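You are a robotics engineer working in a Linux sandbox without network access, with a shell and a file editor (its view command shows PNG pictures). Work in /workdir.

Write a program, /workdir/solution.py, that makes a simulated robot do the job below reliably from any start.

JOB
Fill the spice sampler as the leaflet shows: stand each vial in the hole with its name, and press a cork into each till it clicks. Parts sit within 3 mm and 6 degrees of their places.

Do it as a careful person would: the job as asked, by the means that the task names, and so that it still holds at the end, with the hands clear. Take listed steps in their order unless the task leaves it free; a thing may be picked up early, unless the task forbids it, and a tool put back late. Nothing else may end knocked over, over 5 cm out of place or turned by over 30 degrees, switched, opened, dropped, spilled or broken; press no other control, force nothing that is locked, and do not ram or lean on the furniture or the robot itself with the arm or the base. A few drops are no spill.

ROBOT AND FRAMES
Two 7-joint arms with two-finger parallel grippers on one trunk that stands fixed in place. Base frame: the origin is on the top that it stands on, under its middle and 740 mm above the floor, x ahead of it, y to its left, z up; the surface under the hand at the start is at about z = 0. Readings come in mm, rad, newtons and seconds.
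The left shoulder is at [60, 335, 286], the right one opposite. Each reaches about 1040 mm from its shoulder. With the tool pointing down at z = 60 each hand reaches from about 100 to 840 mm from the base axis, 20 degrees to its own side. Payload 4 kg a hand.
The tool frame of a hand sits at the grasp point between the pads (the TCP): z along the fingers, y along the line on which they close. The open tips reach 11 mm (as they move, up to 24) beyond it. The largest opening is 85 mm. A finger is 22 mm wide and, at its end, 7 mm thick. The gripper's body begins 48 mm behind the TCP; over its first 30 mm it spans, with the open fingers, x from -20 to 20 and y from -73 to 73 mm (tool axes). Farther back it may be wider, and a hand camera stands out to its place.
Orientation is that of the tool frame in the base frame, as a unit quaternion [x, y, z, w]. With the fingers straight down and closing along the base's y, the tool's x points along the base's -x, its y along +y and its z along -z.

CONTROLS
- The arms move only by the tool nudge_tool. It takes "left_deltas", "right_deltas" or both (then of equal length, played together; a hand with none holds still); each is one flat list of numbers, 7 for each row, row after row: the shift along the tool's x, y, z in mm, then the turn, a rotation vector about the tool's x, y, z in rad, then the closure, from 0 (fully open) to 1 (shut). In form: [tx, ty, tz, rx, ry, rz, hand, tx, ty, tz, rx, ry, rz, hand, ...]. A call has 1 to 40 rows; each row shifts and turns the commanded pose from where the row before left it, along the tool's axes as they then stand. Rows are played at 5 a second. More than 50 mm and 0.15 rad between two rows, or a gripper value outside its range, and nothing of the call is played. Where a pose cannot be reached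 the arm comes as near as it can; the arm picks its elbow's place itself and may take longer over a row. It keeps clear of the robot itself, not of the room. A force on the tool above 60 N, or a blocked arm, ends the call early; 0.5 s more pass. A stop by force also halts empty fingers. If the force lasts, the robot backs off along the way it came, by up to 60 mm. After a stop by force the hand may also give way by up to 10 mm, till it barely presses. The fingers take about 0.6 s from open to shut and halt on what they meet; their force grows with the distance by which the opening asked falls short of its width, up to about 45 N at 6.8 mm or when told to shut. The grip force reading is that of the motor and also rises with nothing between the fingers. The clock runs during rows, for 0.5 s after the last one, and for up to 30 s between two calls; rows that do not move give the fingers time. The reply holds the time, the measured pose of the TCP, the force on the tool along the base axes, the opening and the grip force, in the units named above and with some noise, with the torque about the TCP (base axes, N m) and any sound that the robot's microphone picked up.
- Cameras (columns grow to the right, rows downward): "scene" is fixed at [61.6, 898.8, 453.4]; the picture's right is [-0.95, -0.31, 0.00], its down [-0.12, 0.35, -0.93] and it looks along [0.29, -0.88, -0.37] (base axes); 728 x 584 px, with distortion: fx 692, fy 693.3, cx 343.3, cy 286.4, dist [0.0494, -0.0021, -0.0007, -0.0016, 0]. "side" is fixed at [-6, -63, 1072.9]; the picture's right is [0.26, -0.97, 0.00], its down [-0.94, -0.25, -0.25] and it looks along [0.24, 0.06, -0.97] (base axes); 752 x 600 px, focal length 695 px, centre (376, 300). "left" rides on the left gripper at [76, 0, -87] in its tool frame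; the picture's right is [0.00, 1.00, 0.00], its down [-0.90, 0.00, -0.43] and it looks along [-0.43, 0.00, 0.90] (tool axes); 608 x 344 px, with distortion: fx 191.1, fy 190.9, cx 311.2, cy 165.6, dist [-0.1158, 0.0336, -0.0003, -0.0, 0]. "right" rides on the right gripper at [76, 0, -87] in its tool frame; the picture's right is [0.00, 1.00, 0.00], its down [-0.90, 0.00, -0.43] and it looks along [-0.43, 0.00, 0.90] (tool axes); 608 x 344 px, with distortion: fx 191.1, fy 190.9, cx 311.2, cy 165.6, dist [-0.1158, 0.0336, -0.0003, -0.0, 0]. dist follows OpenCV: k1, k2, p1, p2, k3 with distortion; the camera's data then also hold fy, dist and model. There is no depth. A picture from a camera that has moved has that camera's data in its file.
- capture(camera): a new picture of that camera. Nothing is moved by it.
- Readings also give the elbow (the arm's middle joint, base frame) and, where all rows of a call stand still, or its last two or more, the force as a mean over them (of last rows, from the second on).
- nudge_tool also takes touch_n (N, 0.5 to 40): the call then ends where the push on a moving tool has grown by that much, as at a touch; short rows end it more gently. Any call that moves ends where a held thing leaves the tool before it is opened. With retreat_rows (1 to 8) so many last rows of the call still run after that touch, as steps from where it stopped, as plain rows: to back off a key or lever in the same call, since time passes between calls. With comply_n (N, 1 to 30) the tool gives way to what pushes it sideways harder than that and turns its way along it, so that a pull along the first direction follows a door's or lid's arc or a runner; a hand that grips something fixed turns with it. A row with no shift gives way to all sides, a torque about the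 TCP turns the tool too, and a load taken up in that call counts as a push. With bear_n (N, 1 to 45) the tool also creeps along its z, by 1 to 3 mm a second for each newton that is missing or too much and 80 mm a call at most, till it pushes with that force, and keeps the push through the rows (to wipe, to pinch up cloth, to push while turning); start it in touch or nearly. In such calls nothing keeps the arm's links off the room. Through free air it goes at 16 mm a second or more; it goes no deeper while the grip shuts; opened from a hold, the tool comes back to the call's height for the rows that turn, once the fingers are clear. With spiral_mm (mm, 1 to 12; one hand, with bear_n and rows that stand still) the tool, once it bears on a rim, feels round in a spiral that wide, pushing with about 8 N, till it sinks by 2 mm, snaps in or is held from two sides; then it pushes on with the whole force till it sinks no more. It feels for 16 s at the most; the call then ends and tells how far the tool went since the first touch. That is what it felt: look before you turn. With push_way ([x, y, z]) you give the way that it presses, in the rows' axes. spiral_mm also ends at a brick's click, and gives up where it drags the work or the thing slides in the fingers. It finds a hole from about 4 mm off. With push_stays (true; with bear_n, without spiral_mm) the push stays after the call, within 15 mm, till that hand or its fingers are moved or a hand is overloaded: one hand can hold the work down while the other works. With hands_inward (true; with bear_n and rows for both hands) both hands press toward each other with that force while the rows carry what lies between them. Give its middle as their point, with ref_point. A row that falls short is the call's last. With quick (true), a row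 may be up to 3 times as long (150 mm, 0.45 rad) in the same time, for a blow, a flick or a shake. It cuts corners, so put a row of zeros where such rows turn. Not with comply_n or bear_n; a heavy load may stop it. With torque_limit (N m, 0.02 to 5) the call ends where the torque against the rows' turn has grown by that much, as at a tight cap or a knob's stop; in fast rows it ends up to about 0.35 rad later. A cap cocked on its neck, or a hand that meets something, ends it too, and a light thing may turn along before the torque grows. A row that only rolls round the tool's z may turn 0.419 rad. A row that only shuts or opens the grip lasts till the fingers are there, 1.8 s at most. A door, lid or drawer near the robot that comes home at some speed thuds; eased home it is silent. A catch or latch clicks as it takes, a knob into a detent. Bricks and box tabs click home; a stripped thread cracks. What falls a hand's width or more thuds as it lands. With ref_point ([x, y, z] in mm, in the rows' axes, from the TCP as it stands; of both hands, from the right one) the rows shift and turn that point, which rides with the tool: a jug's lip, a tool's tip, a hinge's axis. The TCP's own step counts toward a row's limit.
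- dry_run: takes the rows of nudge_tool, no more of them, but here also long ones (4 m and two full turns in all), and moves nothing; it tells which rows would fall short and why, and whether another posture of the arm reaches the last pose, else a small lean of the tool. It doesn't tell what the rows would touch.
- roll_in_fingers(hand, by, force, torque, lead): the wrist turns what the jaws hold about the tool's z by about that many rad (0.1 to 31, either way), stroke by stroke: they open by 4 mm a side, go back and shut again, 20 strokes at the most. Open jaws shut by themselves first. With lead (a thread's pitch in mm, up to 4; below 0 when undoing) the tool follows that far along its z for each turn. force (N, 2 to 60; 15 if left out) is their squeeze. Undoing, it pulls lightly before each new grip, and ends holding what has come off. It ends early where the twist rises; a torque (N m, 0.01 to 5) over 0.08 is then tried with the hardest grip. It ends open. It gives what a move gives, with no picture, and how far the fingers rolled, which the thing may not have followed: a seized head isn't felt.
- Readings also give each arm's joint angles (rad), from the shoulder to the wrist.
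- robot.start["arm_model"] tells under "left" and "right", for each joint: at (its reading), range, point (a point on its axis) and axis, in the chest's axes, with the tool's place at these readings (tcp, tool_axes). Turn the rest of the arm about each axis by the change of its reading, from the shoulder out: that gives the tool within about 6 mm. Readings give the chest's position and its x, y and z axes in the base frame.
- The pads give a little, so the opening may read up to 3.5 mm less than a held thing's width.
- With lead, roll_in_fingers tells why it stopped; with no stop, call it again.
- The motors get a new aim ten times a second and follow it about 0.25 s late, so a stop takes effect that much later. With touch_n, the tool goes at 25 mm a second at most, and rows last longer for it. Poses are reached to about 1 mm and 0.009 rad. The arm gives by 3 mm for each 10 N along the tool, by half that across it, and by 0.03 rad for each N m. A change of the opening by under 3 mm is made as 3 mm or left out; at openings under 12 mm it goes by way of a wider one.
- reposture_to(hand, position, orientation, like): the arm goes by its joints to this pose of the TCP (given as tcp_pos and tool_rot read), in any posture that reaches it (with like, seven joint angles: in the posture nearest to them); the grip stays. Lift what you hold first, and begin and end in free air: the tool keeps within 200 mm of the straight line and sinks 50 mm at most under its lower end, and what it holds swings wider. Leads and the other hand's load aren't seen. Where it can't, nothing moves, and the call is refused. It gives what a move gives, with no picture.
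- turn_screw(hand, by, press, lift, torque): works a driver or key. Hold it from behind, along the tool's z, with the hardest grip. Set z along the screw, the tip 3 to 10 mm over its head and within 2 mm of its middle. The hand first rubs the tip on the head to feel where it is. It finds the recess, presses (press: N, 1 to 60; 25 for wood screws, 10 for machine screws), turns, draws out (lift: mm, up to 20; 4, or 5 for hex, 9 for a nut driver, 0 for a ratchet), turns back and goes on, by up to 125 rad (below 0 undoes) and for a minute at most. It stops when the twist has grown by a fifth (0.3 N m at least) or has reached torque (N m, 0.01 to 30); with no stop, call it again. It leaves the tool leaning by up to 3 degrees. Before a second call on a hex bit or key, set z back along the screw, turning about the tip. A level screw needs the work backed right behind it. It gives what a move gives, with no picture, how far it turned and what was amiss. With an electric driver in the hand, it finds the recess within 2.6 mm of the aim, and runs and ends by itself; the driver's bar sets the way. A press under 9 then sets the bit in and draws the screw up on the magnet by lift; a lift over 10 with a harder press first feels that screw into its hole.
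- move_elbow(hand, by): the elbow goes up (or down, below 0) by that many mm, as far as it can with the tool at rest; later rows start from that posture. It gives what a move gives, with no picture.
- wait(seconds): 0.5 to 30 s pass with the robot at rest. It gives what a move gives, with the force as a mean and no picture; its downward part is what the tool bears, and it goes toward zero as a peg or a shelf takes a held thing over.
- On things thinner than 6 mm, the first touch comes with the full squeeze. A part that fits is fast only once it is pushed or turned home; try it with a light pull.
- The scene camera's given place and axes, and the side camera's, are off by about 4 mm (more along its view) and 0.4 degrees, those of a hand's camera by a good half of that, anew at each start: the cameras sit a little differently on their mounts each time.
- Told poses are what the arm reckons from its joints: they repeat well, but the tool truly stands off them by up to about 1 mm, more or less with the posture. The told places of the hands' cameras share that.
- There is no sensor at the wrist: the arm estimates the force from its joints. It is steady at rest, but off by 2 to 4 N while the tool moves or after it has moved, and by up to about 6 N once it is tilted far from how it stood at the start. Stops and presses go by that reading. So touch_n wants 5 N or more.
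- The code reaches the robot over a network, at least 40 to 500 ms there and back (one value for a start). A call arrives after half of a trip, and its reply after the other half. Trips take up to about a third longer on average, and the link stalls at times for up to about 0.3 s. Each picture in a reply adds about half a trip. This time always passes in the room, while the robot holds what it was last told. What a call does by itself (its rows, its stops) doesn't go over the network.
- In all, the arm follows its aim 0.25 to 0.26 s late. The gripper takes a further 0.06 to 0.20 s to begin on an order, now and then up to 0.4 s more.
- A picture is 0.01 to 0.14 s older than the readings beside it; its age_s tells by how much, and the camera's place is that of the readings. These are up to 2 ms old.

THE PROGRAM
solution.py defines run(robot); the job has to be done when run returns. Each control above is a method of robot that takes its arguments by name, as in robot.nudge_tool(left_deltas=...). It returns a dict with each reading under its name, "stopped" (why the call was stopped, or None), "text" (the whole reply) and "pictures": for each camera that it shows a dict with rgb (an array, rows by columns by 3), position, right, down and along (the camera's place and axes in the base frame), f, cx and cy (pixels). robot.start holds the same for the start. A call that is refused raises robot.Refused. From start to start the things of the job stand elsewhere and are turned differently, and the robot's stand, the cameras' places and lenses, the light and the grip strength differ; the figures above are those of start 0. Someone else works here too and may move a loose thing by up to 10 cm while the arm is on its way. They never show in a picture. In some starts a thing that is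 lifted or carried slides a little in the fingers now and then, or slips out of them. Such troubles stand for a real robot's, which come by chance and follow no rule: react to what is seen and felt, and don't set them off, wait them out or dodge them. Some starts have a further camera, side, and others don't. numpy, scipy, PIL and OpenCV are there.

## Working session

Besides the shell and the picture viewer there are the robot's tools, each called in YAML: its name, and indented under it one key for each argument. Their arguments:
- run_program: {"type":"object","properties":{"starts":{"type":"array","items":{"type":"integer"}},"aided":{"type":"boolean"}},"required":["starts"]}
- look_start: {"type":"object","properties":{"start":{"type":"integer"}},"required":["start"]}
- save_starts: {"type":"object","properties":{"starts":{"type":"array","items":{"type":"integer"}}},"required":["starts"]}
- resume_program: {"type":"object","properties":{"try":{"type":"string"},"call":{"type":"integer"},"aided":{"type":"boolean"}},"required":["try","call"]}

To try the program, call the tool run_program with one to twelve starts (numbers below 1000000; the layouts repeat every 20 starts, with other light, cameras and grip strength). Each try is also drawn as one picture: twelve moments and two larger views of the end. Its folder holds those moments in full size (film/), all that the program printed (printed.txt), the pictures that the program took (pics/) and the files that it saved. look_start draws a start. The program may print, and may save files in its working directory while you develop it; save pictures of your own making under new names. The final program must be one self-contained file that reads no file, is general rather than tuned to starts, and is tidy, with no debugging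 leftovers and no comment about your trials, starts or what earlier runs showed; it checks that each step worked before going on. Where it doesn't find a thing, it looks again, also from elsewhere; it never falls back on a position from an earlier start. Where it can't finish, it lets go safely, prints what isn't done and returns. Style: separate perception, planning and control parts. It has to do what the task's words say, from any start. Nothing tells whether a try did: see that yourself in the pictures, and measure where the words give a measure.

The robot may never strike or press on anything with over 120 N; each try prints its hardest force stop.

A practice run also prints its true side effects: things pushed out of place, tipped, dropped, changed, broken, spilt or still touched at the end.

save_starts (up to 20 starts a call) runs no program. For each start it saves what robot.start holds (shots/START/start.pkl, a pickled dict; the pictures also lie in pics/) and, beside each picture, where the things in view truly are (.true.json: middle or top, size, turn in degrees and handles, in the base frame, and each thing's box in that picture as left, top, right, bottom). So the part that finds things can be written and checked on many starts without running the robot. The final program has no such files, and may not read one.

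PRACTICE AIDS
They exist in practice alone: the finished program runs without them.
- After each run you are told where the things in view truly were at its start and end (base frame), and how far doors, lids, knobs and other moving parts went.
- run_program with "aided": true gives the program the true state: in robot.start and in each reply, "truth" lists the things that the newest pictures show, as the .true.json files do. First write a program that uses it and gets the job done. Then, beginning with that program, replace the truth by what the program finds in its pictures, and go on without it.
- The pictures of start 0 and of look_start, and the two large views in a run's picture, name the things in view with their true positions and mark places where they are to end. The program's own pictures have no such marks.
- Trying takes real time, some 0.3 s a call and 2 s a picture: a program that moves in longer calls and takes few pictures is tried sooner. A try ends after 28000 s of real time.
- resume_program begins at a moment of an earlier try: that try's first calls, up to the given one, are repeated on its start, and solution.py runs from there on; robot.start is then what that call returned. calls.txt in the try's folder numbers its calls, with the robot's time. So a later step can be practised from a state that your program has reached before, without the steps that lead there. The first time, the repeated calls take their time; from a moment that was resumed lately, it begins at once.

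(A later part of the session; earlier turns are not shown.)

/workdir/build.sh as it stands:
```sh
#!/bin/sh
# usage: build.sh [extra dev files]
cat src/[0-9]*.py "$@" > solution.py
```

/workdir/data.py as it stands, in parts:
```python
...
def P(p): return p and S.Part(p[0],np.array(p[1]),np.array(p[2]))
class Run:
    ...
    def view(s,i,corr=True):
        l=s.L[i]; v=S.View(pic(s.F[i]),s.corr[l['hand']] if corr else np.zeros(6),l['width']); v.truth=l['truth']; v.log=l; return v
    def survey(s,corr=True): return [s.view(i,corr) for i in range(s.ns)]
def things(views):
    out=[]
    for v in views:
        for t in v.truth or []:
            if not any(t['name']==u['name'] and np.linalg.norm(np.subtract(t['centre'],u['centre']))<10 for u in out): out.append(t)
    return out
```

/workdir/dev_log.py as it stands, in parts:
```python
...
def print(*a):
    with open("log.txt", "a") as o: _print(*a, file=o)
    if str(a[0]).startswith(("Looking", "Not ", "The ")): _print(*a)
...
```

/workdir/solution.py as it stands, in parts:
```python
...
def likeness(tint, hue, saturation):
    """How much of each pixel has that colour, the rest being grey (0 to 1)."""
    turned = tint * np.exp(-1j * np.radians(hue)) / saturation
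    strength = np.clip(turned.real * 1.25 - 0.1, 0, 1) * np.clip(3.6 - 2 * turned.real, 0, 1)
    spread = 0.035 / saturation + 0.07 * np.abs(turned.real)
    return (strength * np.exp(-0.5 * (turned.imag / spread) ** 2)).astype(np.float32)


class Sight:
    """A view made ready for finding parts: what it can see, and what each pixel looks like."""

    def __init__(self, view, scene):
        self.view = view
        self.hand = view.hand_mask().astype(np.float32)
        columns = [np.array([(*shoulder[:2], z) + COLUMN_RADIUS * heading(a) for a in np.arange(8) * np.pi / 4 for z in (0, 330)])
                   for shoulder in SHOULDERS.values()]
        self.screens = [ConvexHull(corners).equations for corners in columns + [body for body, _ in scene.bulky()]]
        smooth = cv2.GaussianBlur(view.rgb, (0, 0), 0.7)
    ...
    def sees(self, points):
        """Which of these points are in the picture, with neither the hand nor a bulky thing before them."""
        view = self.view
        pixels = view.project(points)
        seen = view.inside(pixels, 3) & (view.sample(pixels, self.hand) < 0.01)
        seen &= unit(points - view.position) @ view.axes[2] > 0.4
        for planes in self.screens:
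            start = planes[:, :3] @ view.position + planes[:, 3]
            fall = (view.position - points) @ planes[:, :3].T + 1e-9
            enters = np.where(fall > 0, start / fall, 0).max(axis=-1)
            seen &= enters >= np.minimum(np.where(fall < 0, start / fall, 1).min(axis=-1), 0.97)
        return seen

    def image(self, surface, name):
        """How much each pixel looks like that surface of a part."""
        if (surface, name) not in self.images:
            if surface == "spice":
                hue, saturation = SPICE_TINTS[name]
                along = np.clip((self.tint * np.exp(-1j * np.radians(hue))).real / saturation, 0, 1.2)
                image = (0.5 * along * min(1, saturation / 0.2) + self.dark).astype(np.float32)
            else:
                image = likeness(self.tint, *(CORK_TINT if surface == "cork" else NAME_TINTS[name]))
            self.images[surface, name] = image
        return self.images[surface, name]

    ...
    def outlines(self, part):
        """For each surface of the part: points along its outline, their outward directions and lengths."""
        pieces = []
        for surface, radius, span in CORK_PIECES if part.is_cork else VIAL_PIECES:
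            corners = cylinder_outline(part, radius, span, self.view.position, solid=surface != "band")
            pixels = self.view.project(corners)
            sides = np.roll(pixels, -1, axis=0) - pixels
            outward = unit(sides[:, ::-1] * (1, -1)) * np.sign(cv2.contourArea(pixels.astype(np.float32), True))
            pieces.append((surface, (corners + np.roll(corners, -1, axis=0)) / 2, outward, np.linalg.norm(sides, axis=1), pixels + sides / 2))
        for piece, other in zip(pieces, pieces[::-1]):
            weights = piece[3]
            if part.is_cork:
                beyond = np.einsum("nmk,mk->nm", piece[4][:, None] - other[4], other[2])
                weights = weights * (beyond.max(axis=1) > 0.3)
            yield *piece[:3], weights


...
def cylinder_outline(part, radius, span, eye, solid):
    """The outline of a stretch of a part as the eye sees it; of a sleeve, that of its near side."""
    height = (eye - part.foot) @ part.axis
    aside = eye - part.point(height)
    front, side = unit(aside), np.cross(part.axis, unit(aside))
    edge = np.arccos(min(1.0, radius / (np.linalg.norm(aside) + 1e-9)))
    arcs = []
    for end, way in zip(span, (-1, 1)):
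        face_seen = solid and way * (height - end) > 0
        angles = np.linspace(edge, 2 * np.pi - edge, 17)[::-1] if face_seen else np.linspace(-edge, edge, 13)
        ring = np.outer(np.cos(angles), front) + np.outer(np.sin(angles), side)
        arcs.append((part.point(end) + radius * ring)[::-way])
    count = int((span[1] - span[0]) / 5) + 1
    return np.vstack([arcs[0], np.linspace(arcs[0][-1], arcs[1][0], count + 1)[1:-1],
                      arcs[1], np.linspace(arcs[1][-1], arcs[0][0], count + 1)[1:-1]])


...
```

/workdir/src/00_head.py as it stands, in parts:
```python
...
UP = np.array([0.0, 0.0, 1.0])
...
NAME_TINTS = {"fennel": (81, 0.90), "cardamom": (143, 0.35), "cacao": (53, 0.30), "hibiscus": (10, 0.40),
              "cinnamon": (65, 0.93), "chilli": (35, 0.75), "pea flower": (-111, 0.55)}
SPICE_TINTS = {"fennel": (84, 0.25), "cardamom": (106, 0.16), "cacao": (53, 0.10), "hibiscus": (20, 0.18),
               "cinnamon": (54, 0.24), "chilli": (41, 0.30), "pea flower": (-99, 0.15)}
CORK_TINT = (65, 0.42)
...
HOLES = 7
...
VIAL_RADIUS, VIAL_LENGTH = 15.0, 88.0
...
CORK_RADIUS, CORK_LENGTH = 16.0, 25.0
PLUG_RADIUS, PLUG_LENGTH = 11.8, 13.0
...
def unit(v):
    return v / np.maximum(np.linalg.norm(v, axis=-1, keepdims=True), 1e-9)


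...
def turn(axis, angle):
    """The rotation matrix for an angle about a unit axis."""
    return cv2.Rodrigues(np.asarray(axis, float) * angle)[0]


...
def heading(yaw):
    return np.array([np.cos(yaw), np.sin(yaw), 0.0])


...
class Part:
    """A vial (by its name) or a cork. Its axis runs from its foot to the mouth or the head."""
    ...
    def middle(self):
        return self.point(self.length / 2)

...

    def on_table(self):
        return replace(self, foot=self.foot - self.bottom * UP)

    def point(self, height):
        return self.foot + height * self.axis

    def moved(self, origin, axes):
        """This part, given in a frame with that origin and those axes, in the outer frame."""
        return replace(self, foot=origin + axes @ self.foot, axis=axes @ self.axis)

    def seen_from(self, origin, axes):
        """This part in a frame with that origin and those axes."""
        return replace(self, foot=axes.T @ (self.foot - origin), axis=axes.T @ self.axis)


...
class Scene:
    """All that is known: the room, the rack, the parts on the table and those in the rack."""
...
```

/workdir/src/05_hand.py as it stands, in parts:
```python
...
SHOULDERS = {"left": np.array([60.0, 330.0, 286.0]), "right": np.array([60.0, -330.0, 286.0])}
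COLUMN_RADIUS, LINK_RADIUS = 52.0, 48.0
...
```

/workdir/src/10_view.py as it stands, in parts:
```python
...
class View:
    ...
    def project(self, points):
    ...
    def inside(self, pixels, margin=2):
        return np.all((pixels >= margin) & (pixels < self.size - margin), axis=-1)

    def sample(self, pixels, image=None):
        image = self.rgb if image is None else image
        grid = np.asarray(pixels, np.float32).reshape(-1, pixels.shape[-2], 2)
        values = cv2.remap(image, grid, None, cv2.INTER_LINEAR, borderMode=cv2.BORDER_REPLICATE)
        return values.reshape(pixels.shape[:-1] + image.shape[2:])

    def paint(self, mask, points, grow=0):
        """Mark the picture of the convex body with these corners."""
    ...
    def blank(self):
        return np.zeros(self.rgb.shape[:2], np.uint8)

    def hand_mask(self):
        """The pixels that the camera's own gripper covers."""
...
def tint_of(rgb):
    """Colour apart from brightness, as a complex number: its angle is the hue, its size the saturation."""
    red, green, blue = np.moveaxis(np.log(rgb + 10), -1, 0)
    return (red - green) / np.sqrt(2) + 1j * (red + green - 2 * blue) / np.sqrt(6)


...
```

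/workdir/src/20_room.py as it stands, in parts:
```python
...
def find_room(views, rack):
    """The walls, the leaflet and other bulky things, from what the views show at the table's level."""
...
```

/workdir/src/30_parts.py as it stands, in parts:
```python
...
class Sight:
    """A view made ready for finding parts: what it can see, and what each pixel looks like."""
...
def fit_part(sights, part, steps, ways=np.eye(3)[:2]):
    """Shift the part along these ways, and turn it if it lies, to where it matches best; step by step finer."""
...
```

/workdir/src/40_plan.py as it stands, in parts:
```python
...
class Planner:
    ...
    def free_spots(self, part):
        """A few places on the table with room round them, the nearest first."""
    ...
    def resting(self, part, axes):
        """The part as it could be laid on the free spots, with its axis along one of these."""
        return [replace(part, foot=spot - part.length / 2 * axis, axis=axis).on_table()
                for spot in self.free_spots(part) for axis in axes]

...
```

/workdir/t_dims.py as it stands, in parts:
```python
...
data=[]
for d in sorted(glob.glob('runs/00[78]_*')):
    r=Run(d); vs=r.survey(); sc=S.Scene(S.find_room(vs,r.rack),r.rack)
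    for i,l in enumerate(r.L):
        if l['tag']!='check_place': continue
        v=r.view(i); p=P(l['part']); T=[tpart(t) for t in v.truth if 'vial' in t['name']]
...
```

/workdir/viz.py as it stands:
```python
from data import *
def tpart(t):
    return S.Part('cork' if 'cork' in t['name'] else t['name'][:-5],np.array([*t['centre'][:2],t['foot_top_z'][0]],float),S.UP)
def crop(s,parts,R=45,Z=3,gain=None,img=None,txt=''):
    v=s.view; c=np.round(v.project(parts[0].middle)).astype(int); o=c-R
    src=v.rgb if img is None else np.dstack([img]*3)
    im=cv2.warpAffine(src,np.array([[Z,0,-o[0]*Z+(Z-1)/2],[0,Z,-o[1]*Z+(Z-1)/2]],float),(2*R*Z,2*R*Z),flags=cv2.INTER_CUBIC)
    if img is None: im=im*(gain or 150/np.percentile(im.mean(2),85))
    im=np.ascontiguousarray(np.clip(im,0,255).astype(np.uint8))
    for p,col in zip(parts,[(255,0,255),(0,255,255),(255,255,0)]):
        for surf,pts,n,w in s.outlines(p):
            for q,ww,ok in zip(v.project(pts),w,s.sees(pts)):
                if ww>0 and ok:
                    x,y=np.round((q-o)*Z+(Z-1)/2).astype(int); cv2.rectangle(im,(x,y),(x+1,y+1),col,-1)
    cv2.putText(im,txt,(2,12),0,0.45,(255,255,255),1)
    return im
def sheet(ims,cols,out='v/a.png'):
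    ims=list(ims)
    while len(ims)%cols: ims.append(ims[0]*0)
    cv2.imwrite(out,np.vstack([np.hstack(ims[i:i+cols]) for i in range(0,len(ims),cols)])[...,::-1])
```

```bash
cd /workdir; export OMP_NUM_THREADS=1; free -m | head -2; cat > t_fit.py <<'E'
from viz import *
import sys,glob,time
CV=(((16,13,25),(11.8,0,13)),((15.8,14,23.5),(11.3,0,13)),((15.7,14.5,23.5),(11,0.5,13)),((15.6,14,24),(11,0.5,13)),((15.8,15,23),(11,0.5,13)))
VV=(((15,29.8,54.2),(11.8,4,71)),((15,29.8,54.2),(11.8,4,69)),((15,29.8,54.2),(11.8,4,73)),((15,29.8,54.2),(12.3,6,71)),((15,29.8,54.2),(11.3,6,71)),((15.2,29.5,54),(11.8,4,71)))
res={}; rng=np.random.default_rng(0)
for d in sorted(glob.glob('runs/00[78]_*')):
    r=Run(d); vs=r.survey(); sc=S.Scene(S.find_room(vs,r.rack),r.rack)
    for i,l in enumerate(r.L):
        if l['tag'] not in('check_place','pick'): continue
        v=r.view(i); p=P(l['part']); T=[tpart(t) for t in v.truth if 'vial' in t['name']]
        T=[t for t in T if t.name==p.name and np.linalg.norm(t.foot-p.foot)<6]
        if not T: continue
        s=S.Sight(v,sc); t=T[0]; t0=S.replace(t,foot=t.foot+np.r_[rng.normal(0,1,2),0])
        for pc in CV if t.is_cork else VV:
            if t.is_cork: S.CORK_PIECES=tuple(('cork',r,(a,b)) for r,a,b in pc)
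            else: S.VIAL_PIECES=tuple((n,r,(a,b)) for n,(r,a,b) in zip(('band','spice'),pc))
            f=S.fit_part([s],t0,(2,1,.5,.25,.125))
            A=np.array(l['axes']); e=f.foot-t.foot; pitch=np.degrees(np.arctan2(A[2,0],-A[2,2]))
            res.setdefault(pc,{}).setdefault(('pick' if l['tag']=='pick' else 'hover' if l['pos'][2]>120 else 'low',bool(pitch<-20)),[]).append([e@S.unit(A[:,0]*(1,1,0)),e@A[:,1],f.score])
for pc,R in res.items():
    print(pc,'\n   ','  '.join('%s%s %s±%s'%(k[0],'*'*k[1],np.mean(R[k],0)[[0,2]],np.std(R[k],0)[0].round(2)) for k in sorted(R)))
E
time python3 t_fit.py
```

```text
               total        used        free      shared  buff/cache   available
Mem:            3984         243        3841          13          45        3740
((15, 29.8, 54.2), (11.8, 4, 71)) 
    hover [-0.06  0.38]±0.75  hover* [-0.37  0.5 ]±1.06  low [0.21 0.41]±0.69  low* [-0.22  0.51]±1.18  pick [0.14 0.4 ]±0.66  pick* [-0.51  0.51]±1.29
((15, 29.8, 54.2), (11.8, 4, 69)) 
    hover [-0.18  0.36]±0.75  hover* [-0.24  0.47]±1.07  low [0.09 0.38]±0.7  low* [-0.26  0.48]±1.27  pick [-0.    0.37]±0.67  pick* [-0.63  0.49]±1.38
((15, 29.8, 54.2), (11.8, 4, 73)) 
    hover [0.11 0.38]±0.75  hover* [-0.11  0.5 ]±1.17  low [0.39 0.4 ]±0.66  low* [-0.12  0.5 ]±1.22  pick [0.29 0.39]±0.64  pick* [-0.41  0.5 ]±1.33
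((15, 29.8, 54.2), (12.3, 6, 71)) 
    hover [-0.01  0.38]±0.76  hover* [-0.28  0.51]±1.08  low [0.29 0.42]±0.69  low* [-0.09  0.51]±1.11  pick [0.22 0.41]±0.67  pick* [-0.35  0.51]±1.32
((15, 29.8, 54.2), (11.3, 6, 71)) 
    hover [-0.03  0.37]±0.74  hover* [-0.27  0.49]±1.08  low [0.18 0.4 ]±0.68  low* [0.02 0.49]±1.15  pick [0.11 0.4 ]±0.65  pick* [-0.29  0.5 ]±1.31
((15.2, 29.5, 54), (11.8, 4, 71)) 
    hover [-0.31  0.38]±0.75  hover* [-0.7  0.5]±1.12  low [-0.1   0.41]±0.69  low* [-0.74  0.51]±1.11  pick [-0.17  0.4 ]±0.67  pick* [-1.04  0.51]±1.3
((16, 13, 25), (11.8, 0, 13)) 
    hover [0.11 0.5 ]±0.63  hover* [0.31 0.52]±2.22  low [0.81 0.41]±0.94  low* [-1.67  0.45]±3.28  pick [0.99 0.34]±1.0  pick* [-1.44  0.43]±2.85
((15.8, 14, 23.5), (11.3, 0, 13)) 
    hover [-0.04  0.5 ]±0.63  hover* [0.05 0.55]±1.92  low [-0.02  0.49]±0.74  low* [-0.9   0.47]±2.11  pick [0.03 0.41]±0.78  pick* [-0.78  0.44]±2.08
((15.7, 14.5, 23.5), (11, 0.5, 13)) 
    hover [0.1  0.49]±0.61  hover* [0.26 0.54]±1.77  low [0.16 0.48]±0.72  low* [0.47 0.45]±1.54  pick [0.25 0.4 ]±0.68  pick* [0.81 0.43]±1.49
((15.6, 14, 24), (11, 0.5, 13)) 
    hover [0.12 0.49]±0.6  hover* [0.34 0.54]±1.86  low [0.38 0.49]±0.74  low* [0.71 0.47]±1.9  pick [0.44 0.41]±0.77  pick* [0.95 0.44]±1.87
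((15.8, 15, 23), (11, 0.5, 13)) 
    hover [0.05 0.49]±0.61  hover* [0.27 0.53]±1.82  low [-0.07  0.48]±0.65  low* [0.08 0.44]±1.27  pick [-0.    0.39]±0.69  pick* [0.55 0.41]±1.6
real	0m32.846s
user	0m32.211s
sys	0m0.364s
```

```bash
cd /workdir; export OMP_NUM_THREADS=1; grep -h -B2 "slipped" runs/009_*/log.txt | cut -c1-170; cat > src/30_parts.py <<'E'


# ---- The vials and the corks ---------------------------------------------------------

# What a part shows: stretches of it (surface, radius, span). The cork's rims are rounded off.
VIAL_PIECES = (("band", VIAL_RADIUS, (29.8, 54.2)), ("spice", 12.2, (5.0, 71.0)))
CORK_PIECES = (("cork", 15.8, (15.0, 23.0)), ("cork", 11.0, (0.5, 13.0)))
CORK_TILT = np.arctan2(CORK_RADIUS - PLUG_RADIUS, PLUG_LENGTH)    # as it lies on both rims
LEAST_MATCH = 0.17


def likeness(tint, hue, saturation):
    """How much of each pixel has that colour, the rest being grey (0 to 1)."""
    turned = tint * np.exp(-1j * np.radians(hue)) / saturation
    strength = np.clip(turned.real * 1.25 - 0.1, 0, 1) * np.clip(3.6 - 2 * turned.real, 0, 1)
    spread = 0.035 / saturation + 0.07 * np.abs(turned.real)
    return (strength * np.exp(-0.5 * (turned.imag / spread) ** 2)).astype(np.float32)


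def cylinder_outline(part, radius, span, eye, solid):
    """The outline of a stretch of a part as the eye sees it; of a sleeve, that of its near side."""
    height = (eye - part.foot) @ part.axis
    aside = eye - part.point(height)
    front = unit(aside)
    across = np.array([front, np.cross(part.axis, front)])
    edge = np.arccos(min(1.0, radius / (np.linalg.norm(aside) + 1e-9)))
    arcs = []
    for end, way in zip(span, (-1, 1)):
        face_seen = solid and way * (height - end) > 0
        angles = np.linspace(2 * np.pi - edge, edge, 17) if face_seen else np.linspace(-edge, edge, 13)
        arcs.append((part.point(end) + radius * np.column_stack([np.cos(angles), np.sin(angles)]) @ across)[::-way])
    shares = np.arange(5.0, span[1] - span[0], 5.0)[:, None] / (span[1] - span[0])
    return np.vstack([arcs[0], arcs[0][-1] + shares * (arcs[1][0] - arcs[0][-1]),
                      arcs[1], arcs[1][-1] + shares * (arcs[0][0] - arcs[1][-1])])


class Sight:
    """A view made ready for finding parts: what it can see, and what each pixel looks like."""

    def __init__(self, view, scene):
        self.view = view
        self.hand = view.hand_mask().astype(np.float32)
        columns = [[(*shoulder[:2], z) + COLUMN_RADIUS * heading(angle) for angle in np.arange(8) * np.pi / 4
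                    for z in (0, shoulder[2])] for shoulder in SHOULDERS.values()]
        self.screens = [ConvexHull(corners).equations for corners in columns + [body for body, _ in scene.bulky()]]
        smooth = cv2.GaussianBlur(view.rgb, (0, 0), 0.7)
        table = scene.room.table(15.0).reshape(-1, 3)
        table = table[self.sees(table)]
        grey = np.median(view.sample(view.project(table), smooth), axis=0) if len(table) else np.ones(3)
        self.tint = (tint_of(smooth) - tint_of(grey)).astype(np.complex64)
        self.dark = -np.log(smooth.mean(axis=2) + 10)
        self.images = {}

    def sees(self, points):
        """Which of these points are in the picture, with neither the hand nor a bulky thing before them."""
        view = self.view
        pixels = view.project(points)
        seen = view.inside(pixels, 3) & (view.sample(pixels, self.hand) < 0.01)
        seen &= unit(points - view.position) @ view.axes[2] > 0.4
        for planes in self.screens:
            start = planes[:, :3] @ view.position + planes[:, 3]
            fall = (view.position - points[seen]) @ planes[:, :3].T + 1e-9
            enters = np.where(fall > 0, start / fall, 0).max(axis=-1)
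            seen[seen] = enters >= np.minimum(np.where(fall < 0, start / fall, 1).min(axis=-1), 0.97)
        return seen

    def image(self, surface, name):
        """How much each pixel looks like that surface of a part."""
        if (surface, name) not in self.images:
            if surface == "spice":
                hue, saturation = SPICE_TINTS[name]
                along = np.clip((self.tint * np.exp(-1j * np.radians(hue))).real, 0, 1.2 * saturation)
                image = (0.5 * along / max(saturation, 0.2) + self.dark).astype(np.float32)
            else:
                image = likeness(self.tint, *(CORK_TINT if surface == "cork" else NAME_TINTS[name]))
            self.images[surface, name] = image
        return self.images[surface, name]

    def outlines(self, part):
        """For each piece of the part: its surface, points along its outline, and their outward
        directions and lengths in the picture. Where a cork's pieces overlap there is no outline."""
        pieces = []
        for surface, radius, span in CORK_PIECES if part.is_cork else VIAL_PIECES:
            corners = cylinder_outline(part, radius, span, self.view.position, solid=surface != "band")
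            pixels = self.view.project(corners)
            sides = np.roll(pixels, -1, axis=0) - pixels
            outward = unit(sides[:, ::-1] * (1, -1)) * np.sign(cv2.contourArea(pixels.astype(np.float32), True))
            points = (corners + np.roll(corners, -1, axis=0)) / 2
            pieces.append((surface, points, outward, np.linalg.norm(sides, axis=1), pixels + sides / 2))
        for (surface, points, outward, lengths, pixels), other in zip(pieces, pieces[::-1]):
            if part.is_cork:
                lengths = lengths * (np.einsum("nmk,mk->nm", pixels[:, None] - other[4], other[2]).max(axis=1) > 0.3)
            yield surface, points, outward, lengths

    def contrast(self, part, shifts, reach):
        """How well the part's outline divides its colours from those round it, at each of these shifts.

        Returns the contrast summed along the outline, and the most that it could be."""
        total, most = np.zeros(len(shifts)), 0.0
        step = max(1.3, reach * self.view.focal[0] / np.linalg.norm(part.middle - self.view.position))
        for surface, points, outward, lengths in self.outlines(part):
            lengths = lengths * self.sees(points)
            pixels = self.view.project(points + shifts[:, None])
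            inner, outer = self.view.sample(
                np.stack([pixels - step * outward, pixels + step * outward]), self.image(surface, part.name))
            best = 0.45 if surface == "spice" else 1.0
            total += np.clip(inner - outer, -0.5, best) @ lengths
            most += best * lengths.sum()
        return total, most


def match(sights, part, shifts, reach):
    """The share of the part's outline that the sights bear out, at each of these shifts."""
    totals, mosts = zip(*(sight.contrast(part, shifts, reach) for sight in sights))
    return sum(totals) / (sum(mosts) + 25)


def fit_part(sights, part, steps, ways=np.eye(3)[:2]):
    """Shift the part along these ways, and turn it if it lies, to where it matches best; in ever finer steps."""
    ticks = np.array(list(itertools.product(range(-2, 3), repeat=len(ways)))) @ ways
    for step in steps:
        found = []
        for angle in (0.0, -0.06 * step, 0.06 * step) if part.lying and step < 4 else (0.0,):
            turned = part.placed_at(part.middle, turn(UP, angle) @ part.axis)
            scores = match(sights, turned, step * ticks, 0.8 * step)
            found.append(replace(turned, foot=turned.foot + step * ticks[scores.argmax()], score=scores.max()))
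        part = max(found, key=lambda part: part.score)
    return part


def sights_of(point, sights):
    """The few sights that show a place best."""
    near = point + np.vstack([np.eye(3), -np.eye(3)[:2]]) * 12
    showing = [sight for sight in sights if sight.sees(near).sum() > 1]
    return sorted(showing, key=lambda sight: np.linalg.norm(sight.view.position - point))[:4]


def resting_axes(name, lying):
    """The ways in which a part can rest on the table."""
    if not lying:
        return [UP, -UP]
    tilts = (0.0, CORK_TILT) if name == "cork" else (0.0,)
    return [np.cos(tilt) * heading(yaw) + np.sin(tilt) * UP for tilt in tilts for yaw in np.arange(12) * np.pi / 6]


def best_fit(sights, name, spot, axes):
    """The part of that name near a spot, resting on the table with its axis near one of these."""
    sights = sights_of(spot, sights)
    if not sights:
        return Part(name, spot, UP, 0.0)
    parts = [Part(name, spot, UP).placed_at(spot, axis).on_table() for axis in axes]
    for steps, kept in (((4,), 5), ((3, 2), 3), ((1, 0.5), 1)):
        parts = sorted((fit_part(sights, part, steps) for part in parts), key=lambda part: -part.score)[:kept]
    return parts[0]


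def likely_spots(sights, scene, z, counts):
    """For each name, so many spots at that height where the sights agree on its colours."""
    grid = scene.room.table(4.0, z)
    votes, weight = {name: np.zeros(grid.shape[:2]) for name in counts}, np.full(grid.shape[:2], 0.05)
    for sight in sights:
        view, bulky = sight.view, sight.view.blank()
        for corners, _ in scene.bulky():
            view.paint(bulky, corners, grow=3)
        pixels = view.project(grid)
        share = sight.sees(grid) * (view.sample(pixels, bulky) == 0) * (
            250 / np.linalg.norm(grid - view.position, axis=-1)) ** 4
        weight += share
        for name in counts:
            image = sight.image("cork" if name == "cork" else "band", name)
            if name != "cork":
                image = np.maximum(image, 0.6 * likeness(sight.tint, *SPICE_TINTS[name]))
            votes[name] += share * view.sample(pixels, image)
    for name, count in counts.items():
        vote = cv2.GaussianBlur(votes[name] / weight, (0, 0), 2.0)
        peaks = (vote == cv2.dilate(vote, np.ones((7, 7)))) & (vote > 0.1)
        for index in np.argsort(-vote[peaks])[:count]:
            yield name, grid[peaks][index]


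def overlap(one, other):
    """Whether two parts would take up the same room."""
    a, b = (np.linspace(part.point(10), part.point(part.length - 10), 8) for part in (one, other))
    return np.linalg.norm(a[:, None] - b[None], axis=-1).min() < 21


def part_candidates(sights, scene):
    found = []
    for name, spot in likely_spots(sights, scene, 45.0, dict.fromkeys(NAME_TINTS, 4)):
        found.append(best_fit(sights, name, spot, resting_axes(name, False)))
    for name, spot in likely_spots(sights, scene, 18.0, {**dict.fromkeys(NAME_TINTS, 3), "cork": 2 * HOLES}):
        found.append(best_fit(sights, name, spot, resting_axes(name, True)))
        if name == "cork":
            found.append(best_fit(sights, name, spot, resting_axes(name, False)))
    return found
E
python3 - <<'E'
p='/workdir/src/00_head.py'; s=open(p).read()
s=s.replace('''    def on_table(self):''','''    def placed_at(self, middle, axis):
        return replace(self, foot=middle - self.length / 2 * axis, axis=axis)

    def on_table(self):''')
import re
s=re.sub(r'BAND_SPAN = .*\nSPICE_RADIUS.*\n','',s)
open(p,'w').write(s)
p='/workdir/src/40_plan.py'; s=open(p).read()
s=s.replace('''        return [replace(part, foot=spot - part.length / 2 * axis, axis=axis).on_table()
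                for spot in self.free_spots(part) for axis in axes]''','''        return [part.placed_at(spot, axis).on_table() for spot in self.free_spots(part) for axis in axes]''')
open(p,'w').write(s)
E
sh build.sh; cat > t_find.py <<'E'
from viz import *
import sys,glob,time
def truescene(r,vs):
    T=things(r.survey()); c=[t['centre'] for t in T if t['name'].startswith('lemon')][0]
    room=S.find_room(r.survey(),r.rack); room.boxes=(((c[0]-50,c[1]-155,0),(c[0]+45,c[1]+45,150)),)
    return S.Scene(room,r.rack)
def kind(p): return 'up' if p.upright else 'ly' if p.lying else 'inv'
def tkind(t): return 'up' if t['tilt']<30 else 'inv' if t['tilt']>150 else 'ly'
def sets(r):
    yield 'survey',r.survey()
    i=r.ns
    while i<len(r.L):
        if all(l['tag'] in('views_from','<listcomp>') and abs(l['pos'][2]-220)<3 for l in r.L[i:i+9]) and len(r.L[i:i+9])==9: yield f'sweep{i}',[r.view(k) for k in range(i,i+9)]; i+=9
        else: i+=1
if __name__=='__main__':
  for d in sys.argv[1:]:
    r=Run(d)
    for tag,vs in sets(r):
        sc=truescene(r,vs); t0=time.time(); ss=[S.Sight(v,sc) for v in vs]; C=S.part_candidates(ss,sc); dt=time.time()-t0
        T=[t for t in things(vs) if 'vial' in t['name'] and t['foot_top_z'][0]<3]; good=[]; msg=[]
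        for t in T:
            n=tpart(t).name; near=sorted([c for c in C if c.name==n and np.linalg.norm((c.middle-t['centre'])[:2])<16],key=lambda c:-c.score)
            if not near: msg.append(f'MISSING {n} {t["centre"]} {tkind(t)}'); continue
            c=near[0]; good.append(c); e=np.linalg.norm((c.middle-t['centre'])[:2])
            if kind(c)!=tkind(t) or e>3 or c.score<.25: msg.append(f'{n} {tkind(t)}->{kind(c)} e{e:.0f} s{c.score:.2f}')
        junk=sorted([c for c in C if not any(S.overlap(c,g) and g.score>=c.score for g in good)],key=lambda c:-c.score)[:2]
        print(d[5:],tag,len(T),'%.0fs'%dt,'min %.2f'%min(g.score for g in good),'junk',[(c.name,kind(c),c.middle.round().tolist(),round(float(c.score),2)) for c in junk],'\n     '*bool(msg),'; '.join(msg),flush=True)
E
(python3 t_find.py runs/009_* > a.txt 2>&1 &) ; python3 t_find.py runs/008_start{1,2,3,4,5,6,7,9,11,14}; sleep 20; cat a.txt
```

```text
  t=212 n41 l shut<pick [352.8 395.1  80.6] w29.9 F[2.5, -0.5, 2.5]  
  t=214 n42 l go<rise [352.5 394.7 167.4] w0.0 F[2.3, -1.4, 0.4] load [352.7 394.4  86.8] stopped in row 4 (left hand): the held thing left the tool; the commanded pose i
Looking again: the part slipped out of the fingers
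--
  t=210 n41 l shut<pick [477.  106.6  79.7] w29.5 F[-0.6, -0.4, 1.4]  
  t=212 n42 l go<rise [477.6 107.1 185.8] w0.0 F[-0.1, 0.5, 0.5] load [478.8 106.3 106.1] stopped in row 5 (left hand): the held thing left the tool; the commanded pose i
Looking again: the part slipped out of the fingers
008_start1 survey 14 9s min 0.43 junk [('cork', 'ly', [416.0, 718.0, 16.0], 0.19), ('cork', 'ly', [70.0, 718.0, 15.0], 0.16)]  
008_start1 sweep42 8 5s min 0.49 junk [('cork', 'ly', [178.0, 718.0, 15.0], 0.25), ('cork', 'ly', [519.0, 716.0, 15.0], 0.25)]  
008_start2 survey 14 9s min 0.23 junk [('cork', 'ly', [536.0, 600.0, 15.0], 0.22), ('cork', 'ly', [186.0, 600.0, 15.0], 0.18)] 
      fennel up->up e0 s0.23
008_start2 sweep49 6 4s min 0.53 junk [('cork', 'ly', [522.0, 600.0, 15.0], 0.21), ('cork', 'ly', [178.0, 600.0, 15.0], 0.2)]  
008_start3 survey 14 10s min 0.31 junk [('cork', 'ly', [515.0, 553.0, 15.0], 0.16), ('cork', 'ly', [538.0, 553.0, 15.0], 0.16)]  
008_start3 sweep57 4 5s min 0.50 junk [('cork', 'ly', [352.0, 131.0, 16.0], 0.26), ('cork', 'ly', [362.0, 551.0, 16.0], 0.16)]  
008_start4 survey 14 11s min 0.31 junk [('cardamom', 'inv', [340.0, 225.0, 44.0], 0.21), ('cork', 'ly', [457.0, 506.0, 16.0], 0.14)] 
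      cork up->ly e4 s0.50; cork up->ly e3 s0.47
008_start5 survey 14 10s min 0.44 junk [('cork', 'ly', [427.0, 506.0, 16.0], 0.16), ('cork', 'ly', [399.0, 520.0, 16.0], 0.16)]  
008_start6 survey 14 10s min 0.17 junk [('cork', 'ly', [170.0, 666.0, 15.0], 0.2), ('fennel', 'ly', [458.0, 661.0, 15.0], 0.18)] 
      cardamom up->up e0 s0.17
008_start7 survey 14 10s min 0.44 junk [('cork', 'ly', [196.0, 570.0, 16.0], 0.18), ('cork', 'ly', [491.0, 570.0, 16.0], 0.18)]  
008_start9 survey 14 9s min 0.43 junk [('cork', 'ly', [198.0, 555.0, 15.0], 0.21), ('cork', 'ly', [515.0, 571.0, 16.0], 0.19)]  
008_start11 survey 14 9s min 0.35 junk [('cork', 'ly', [181.0, 668.0, 15.0], 0.19), ('cork', 'ly', [444.0, 669.0, 16.0], 0.18)] 
      cork up->ly e2 s0.52
008_start14 survey 14 9s min 0.35 junk [('cork', 'ly', [472.0, 552.0, 15.0], 0.23), ('cork', 'ly', [176.0, 552.0, 15.0], 0.23)] 
      cork up->ly e4 s0.53
009_start10 survey 14 9s min 0.39 junk [('cork', 'ly', [512.0, 568.0, 16.0], 0.22), ('cork', 'ly', [194.0, 570.0, 16.0], 0.22)]  
009_start10 sweep45 14 8s min 0.37 junk [('cork', 'ly', [514.0, 568.0, 16.0], 0.23), ('cork', 'ly', [192.0, 570.0, 16.0], 0.23)]  
009_start12 survey 14 9s min 0.29 junk [('cork', 'ly', [447.0, 505.0, 16.0], 0.16), ('cork', 'ly', [286.0, 520.0, 16.0], 0.14)] 
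      cork up->up e4 s0.36
009_start12 sweep45 14 8s min 0.39 junk [('cinnamon', 'up', [463.0, -355.0, 44.0], 0.19), ('cinnamon', 'up', [463.0, -355.0, 44.0], 0.19)] 
      pea flower up->inv e1 s0.46; cork ly->ly e4 s0.40; cork ly->ly e6 s0.39; MISSING cork [465.0, -351.0, 15.0] ly
009_start13 survey 14 11s min 0.42 junk [('cork', 'ly', [180.0, 669.0, 16.0], 0.18), ('cork', 'ly', [172.0, 668.0, 16.0], 0.17)]  
009_start13 sweep45 14 9s min 0.36 junk [('cork', 'ly', [164.0, 668.0, 15.0], 0.18), ('cork', 'ly', [430.0, 668.0, 15.0], 0.17)] 
      pea flower up->inv e2 s0.41; cork ly->ly e4 s0.54
009_start15 survey 14 10s min 0.27 junk [('cacao', 'inv', [316.0, -540.0, 44.0], 0.17), ('cinnamon', 'inv', [318.0, -540.0, 44.0], 0.17)] 
      cinnamon up->inv e2 s0.27
009_start15 sweep45 14 8s min 0.30 junk [('cacao', 'inv', [284.0, -10.0, 44.0], 0.15), ('cork', 'ly', [410.0, 504.0, 16.0], 0.14)] 
      MISSING cinnamon [283.0, -6.0, 44.0] up
009_start17 survey 14 10s min 0.23 junk [('cork', 'ly', [196.0, 553.0, 15.0], 0.26), ('cork', 'ly', [488.0, 552.0, 15.0], 0.22)] 
      cardamom up->up e1 s0.23
009_start17 sweep45 14 7s min 0.28 junk [('cork', 'ly', [490.0, 553.0, 15.0], 0.25), ('cork', 'ly', [200.0, 568.0, 16.0], 0.23)] 
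      cork ly->up e3 s0.46
009_start19 survey 14 9s min 0.44 junk [('cork', 'ly', [438.0, 664.0, 16.0], 0.21), ('cork', 'ly', [118.0, 644.0, 15.0], 0.19)]  
009_start19 sweep44 14 7s min 0.42 junk [('cork', 'ly', [173.0, 666.0, 16.0], 0.2), ('cork', 'ly', [188.0, 666.0, 15.0], 0.2)] 
      cork ly->up e2 s0.55; MISSING cork [598.0, -519.0, 16.0] ly; cork ly->ly e4 s0.54
```

```bash
cd /workdir; export OMP_NUM_THREADS=1; cat > t_low.py <<'E'
from t_find import *
ims=[]
for d,tag,n in (('008_start6','survey','cardamom'),('008_start2','survey','fennel'),('009_start15','sweep45','cinnamon'),('009_start17','survey','cardamom'),('009_start12','sweep45','pea flower')):
    r=Run('runs/'+d); vs=dict(sets(r))[tag]; sc=truescene(r,vs); ss=[S.Sight(v,sc) for v in vs]
    t=[tpart(t) for t in things(vs) if t['name'].startswith(n)][0]; use=S.sights_of(t.middle,ss); f=S.fit_part(use,t,(2,1,.5)); row=[]
    for s in use:
        tot,most=s.contrast(f,np.zeros((1,3)),0)
        row+=[crop(s,[f],R=36,txt='%s %.2f of %.0f'%(d[4:],tot[0]/(most+1e-9),most)),crop(s,[f],R=36,img=s.image('band',n)*200)]
    ims+=row+[row[0]*0]*(8-len(row))
sheet(ims,8)
E
python3 t_low.py
```

```text
(no output)
```

View /workdir/v/a.png

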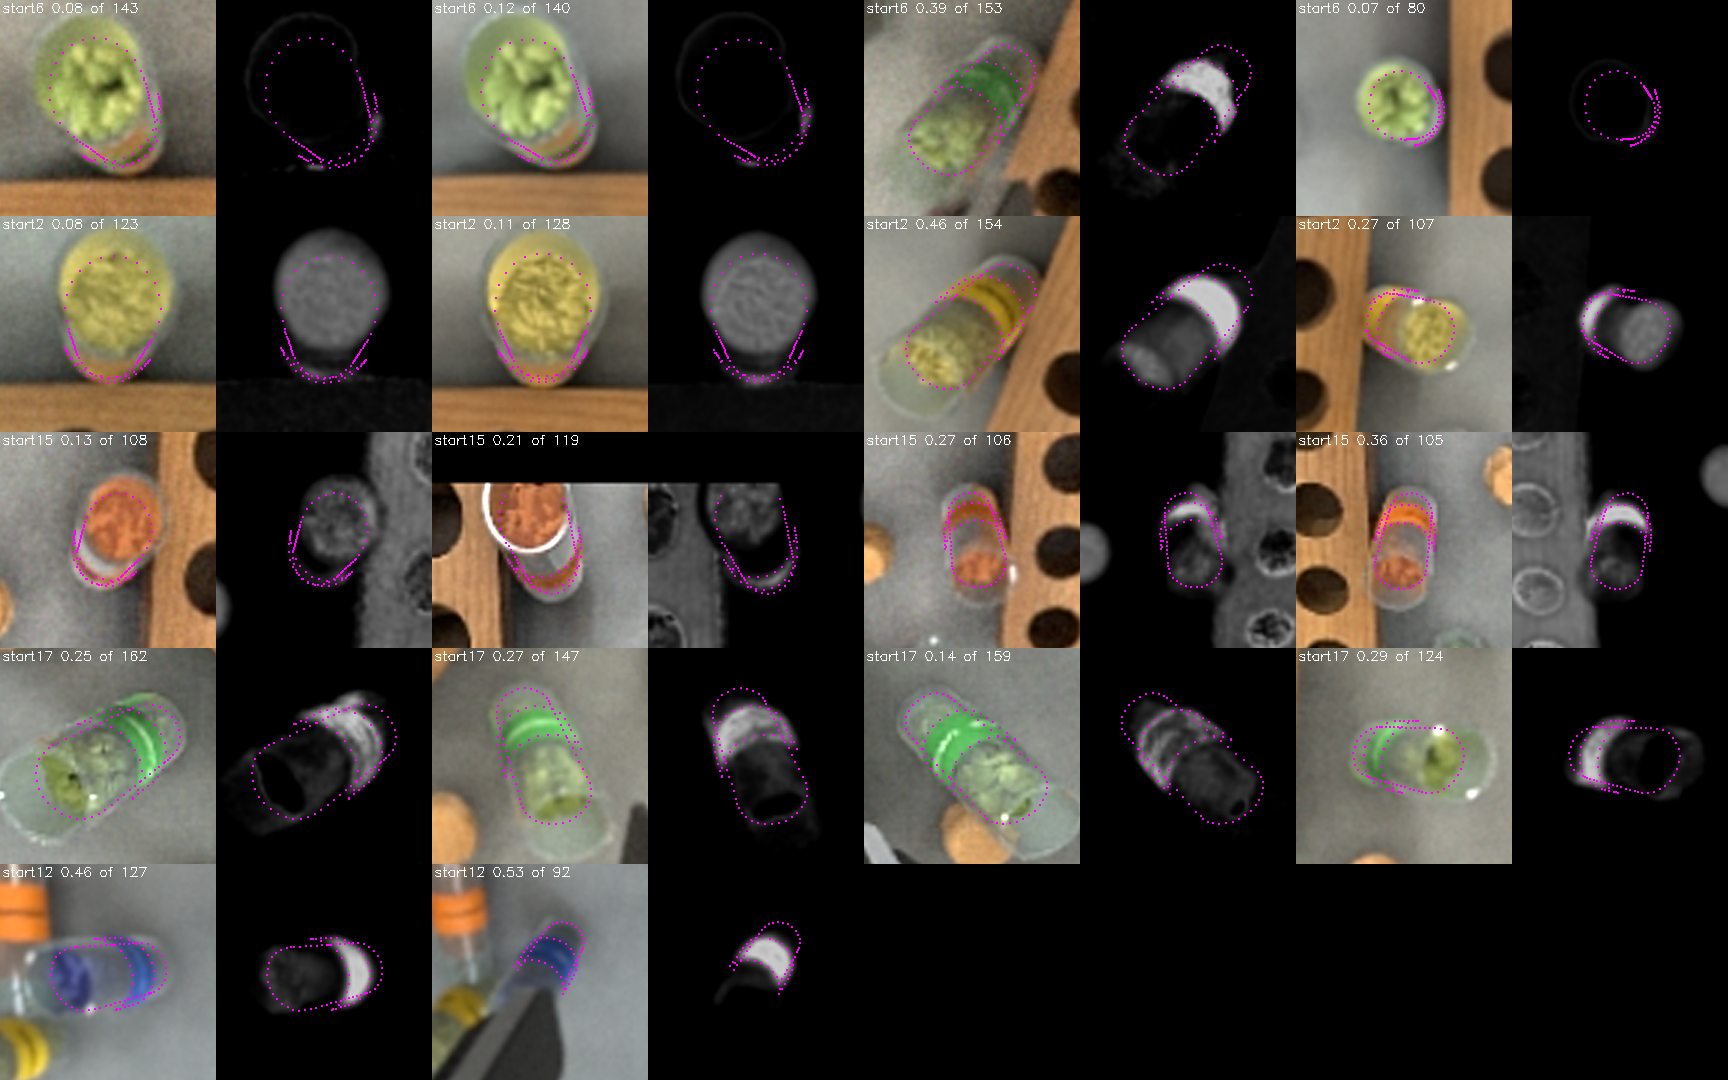

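```bash
cd /workdir; export OMP_NUM_THREADS=1; python3 - <<'E'
p='/workdir/src/30_parts.py'; s=open(p).read()
s=s.replace("np.clip(3.6 - 2 * turned.real, 0, 1)","np.clip(3.5 - 1.65 * turned.real, 0, 1)")
s=s.replace('''        step = max(1.3, reach * self.view.focal[0] / np.linalg.norm(part.middle - self.view.position))
''','''        ray = part.middle - self.view.position
        step = max(1.3, reach * self.view.focal[0] / np.linalg.norm(ray))
        worth = 1.0 if part.is_cork else min(1.0, 4 * (1 - (unit(ray) @ part.axis) ** 2))    # a band shows from aside
''')
s=s.replace("lengths = lengths * self.sees(points)","lengths = worth * lengths * self.sees(points)")
s=s.replace("- point))[:4]","- point))[:6]")
open(p,'w').write(s)
E
sh build.sh; cat > t_held.py <<'E'
from viz import *
import sys,glob
ims=[]
for d in sorted(glob.glob('runs/00[78]_*')):
    r=Run(d); vs=r.survey(); sc=S.Scene(S.find_room(vs,r.rack),r.rack); out=[]
    for i,l in enumerate(r.L):
        if l['tag']!='lower_into_rack' or r.L[i-1]['tag']!='pick': continue
        v0,v1=r.view(i-1),r.view(i); p=P(r.L[i-1]['part'])
        f=S.fit_part([S.Sight(v0,sc)],p,(2,1,.5,.25))
        c=f.seen_from(v0.position,v0.axes.T).moved(v1.position,v1.axes.T)
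        s=S.Sight(v1,sc); s0=S.match([s],c,np.zeros((1,3)),0)[0]
        g=S.fit_part([s],c,(1.5,.75,.4,.2)); h=S.fit_part([s],c,(2,1,.5,.25),np.eye(3))
        T=min([t for t in v1.truth if 'vial' in t['name']],key=lambda t:np.linalg.norm(t['centre']-c.middle))
        A=np.array(l['axes']); B=np.column_stack([S.unit(A[:,0]*(1,1,0)),A[:,1],S.UP])
        tr=(T['centre']-c.middle)@B; e2=(g.foot-c.foot)@B; e3=(h.foot-c.foot)@B
        out.append(np.r_[tr,e2[:2],e3])
        if np.linalg.norm(e2)>1.2 or np.linalg.norm(tr)>2.8:
            print(d[-7:],i,p.name,'true',tr,'2d',e2[:2],'3d',e3,'scores %.2f | %.2f %.2f %.2f'%(f.score,s0,g.score,h.score))
            ims.append(crop(s,[c,g],R=40,txt=f'{d[-7:]} {i}'))
    print('   rms',np.sqrt(np.mean(np.square(out),0)))
sheet(ims[:32],8)
E
python3 t_held.py
```

```text
_start0 22 cardamom true [-0.31 -0.57  0.17] 2d [0.   1.55] 3d [-5.81  0.51 -7.  ] scores 0.41 | 0.29 0.37 0.40
   rms [0.39 1.12 0.26 0.49 0.67 2.38 0.63 3.3 ]
_start8 34 cardamom true [0.03 0.36 0.35] 2d [-0.78 -1.74] 3d [-4.59 -0.   -7.5 ] scores 0.37 | 0.18 0.28 0.29
   rms [0.84 0.44 0.5  0.48 0.57 2.2  0.28 2.91]
_start1 26 cacao true [-0.79  0.97 -3.7 ] 2d [1.95 1.12] 3d [-1.61  0.82 -7.25] scores 0.40 | 0.08 0.18 0.22
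_start1 30 hibiscus true [ 0.89  0.15 -1.15] 2d [ 1.77 -0.48] 3d [-1.99 -0.59 -3.  ] scores 0.41 | 0.31 0.40 0.45
_start1 57 cork true [1.99 0.4  0.11] 2d [2.26 0.13] 3d [3.36 0.17 1.5 ] scores 0.25 | 0.12 0.48 0.49
_start1 65 cork true [-0.7   1.45 -0.4 ] 2d [1.26 0.44] 3d [3.17 1.22 3.75] scores 0.15 | 0.16 0.25 0.29
   rms [1.05 0.66 1.23 1.11 0.5  1.88 0.55 3.26]
start11 34 cinnamon true [-0.23  0.58 -1.55] 2d [1.3 0. ] 3d [ 0.75  0.   -1.  ] scores 0.36 | 0.15 0.23 0.23
start11 46 cork true [-1.03 -3.2   0.32] 2d [-0.82 -1.59] 3d [ 0.17 -1.6   1.5 ] scores 0.23 | 0.25 0.39 0.40
start11 54 cork true [-0.57 -1.64  0.76] 2d [ 1.53 -0.85] 3d [ 5.56 -1.13  7.5 ] scores 0.31 | 0.15 0.18 0.28
start11 58 cork true [ 0.66  0.13 -1.44] 2d [1.45 0.39] 3d [ 1.41  0.36 -0.25] scores 0.46 | 0.28 0.55 0.54
start11 62 cork true [-2.53 -3.09 -0.69] 2d [-1.3  -0.75] 3d [ 1.65 -1.36  4.75] scores 0.32 | 0.19 0.22 0.24
   rms [0.86 1.69 0.75 0.83 0.62 2.03 0.73 3.16]
start14 22 cardamom true [-0.48 -0.72  0.03] 2d [-0.86 -1.47] 3d [-3.46 -1.47 -5.5 ] scores 0.24 | 0.17 0.30 0.32
   rms [0.75 0.54 0.32 0.44 0.52 1.85 0.47 2.52]
start16 22 cardamom true [-1.29  1.41  0.71] 2d [-0.2   1.85] 3d [-6.64  0.44 -7.5 ] scores 0.29 | 0.16 0.25 0.33
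start16 34 cinnamon true [-1.46  1.3  -0.38] 2d [-0.45  1.47] 3d [-2.8   1.87 -5.  ] scores 0.34 | 0.23 0.27 0.26
start16 58 cork true [-1.15 -0.27  0.1 ] 2d [-1.2   1.33] 3d [ 5.36 -0.24  4.75] scores 0.32 | 0.30 0.32 0.43
   rms [0.81 0.68 0.47 0.46 0.78 3.16 0.56 3.59]
start18 22 cardamom true [-0.73 -0.26  0.31] 2d [-0.19  2.05] 3d [-4.    0.51 -7.5 ] scores 0.36 | 0.15 0.19 0.23
start18 34 cinnamon true [0.12 1.03 0.28] 2d [0.24 1.88] 3d [0.32 1.93 0.25] scores 0.26 | 0.24 0.27 0.27
   rms [0.61 0.55 0.38 0.24 0.82 2.1  0.62 2.81]
   rms [0.85 1.01 0.39 0.35 0.5  2.14 0.55 3.04]
_start3 54 cork true [-0.03 -0.38 -0.09] 2d [0.85 1.13] 3d [ 5.   -1.17  6.5 ] scores 0.32 | 0.16 0.19 0.29
   rms [0.65 0.46 0.39 0.5  0.54 2.04 0.57 2.59]
_start4 22 cardamom true [-1.42  0.34  0.15] 2d [0.17 1.2 ] 3d [-3.85  0.66 -7.5 ] scores 0.33 | 0.19 0.25 0.32
_start4 34 cinnamon true [ 0.15  1.09 -0.45] 2d [0.07 1.23] 3d [-0.93  1.4  -2.  ] scores 0.28 | 0.24 0.25 0.24
   rms [0.71 0.5  0.29 0.32 0.55 1.89 0.5  2.71]
_start5 50 cork true [-1.84 -1.1   0.41] 2d [-0.53 -1.59] 3d [ 0.17 -1.59  1.25] scores 0.23 | 0.37 0.55 0.57
_start5 65 cork true [-0.58 -1.51  0.3 ] 2d [1.45 1.16] 3d [ 5.71 -1.09  7.5 ] scores 0.33 | 0.11 0.15 0.21
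   rms [0.84 0.82 0.26 0.54 0.67 2.13 0.66 3.13]
_start6 22 cardamom true [-0.49  0.68  0.37] 2d [-0.48  1.22] 3d [-0.29  0.99  0.5 ] scores 0.33 | 0.24 0.27 0.27
   rms [0.94 0.53 0.28 0.42 0.58 2.03 0.49 2.53]
_start7 22 cardamom true [ 0.83  0.66 -0.2 ] 2d [-0.06  1.54] 3d [-3.11  0.94 -6.5 ] scores 0.36 | 0.26 0.31 0.34
   rms [0.67 0.47 0.43 0.3  0.46 2.04 0.38 3.18]
_start9 42 pea flower true [ 1.19 -0.7  -2.85] 2d [ 1.5 -0.2] 3d [-1.25 -0.03 -5.75] scores 0.44 | 0.25 0.43 0.46
_start9 46 cork true [-1.13 -0.57  0.55] 2d [-0.53 -1.09] 3d [ 1.23 -1.25  2.5 ] scores 0.23 | 0.37 0.44 0.47
   rms [0.78 0.6  0.83 0.51 0.39 2.55 0.44 3.29]
```

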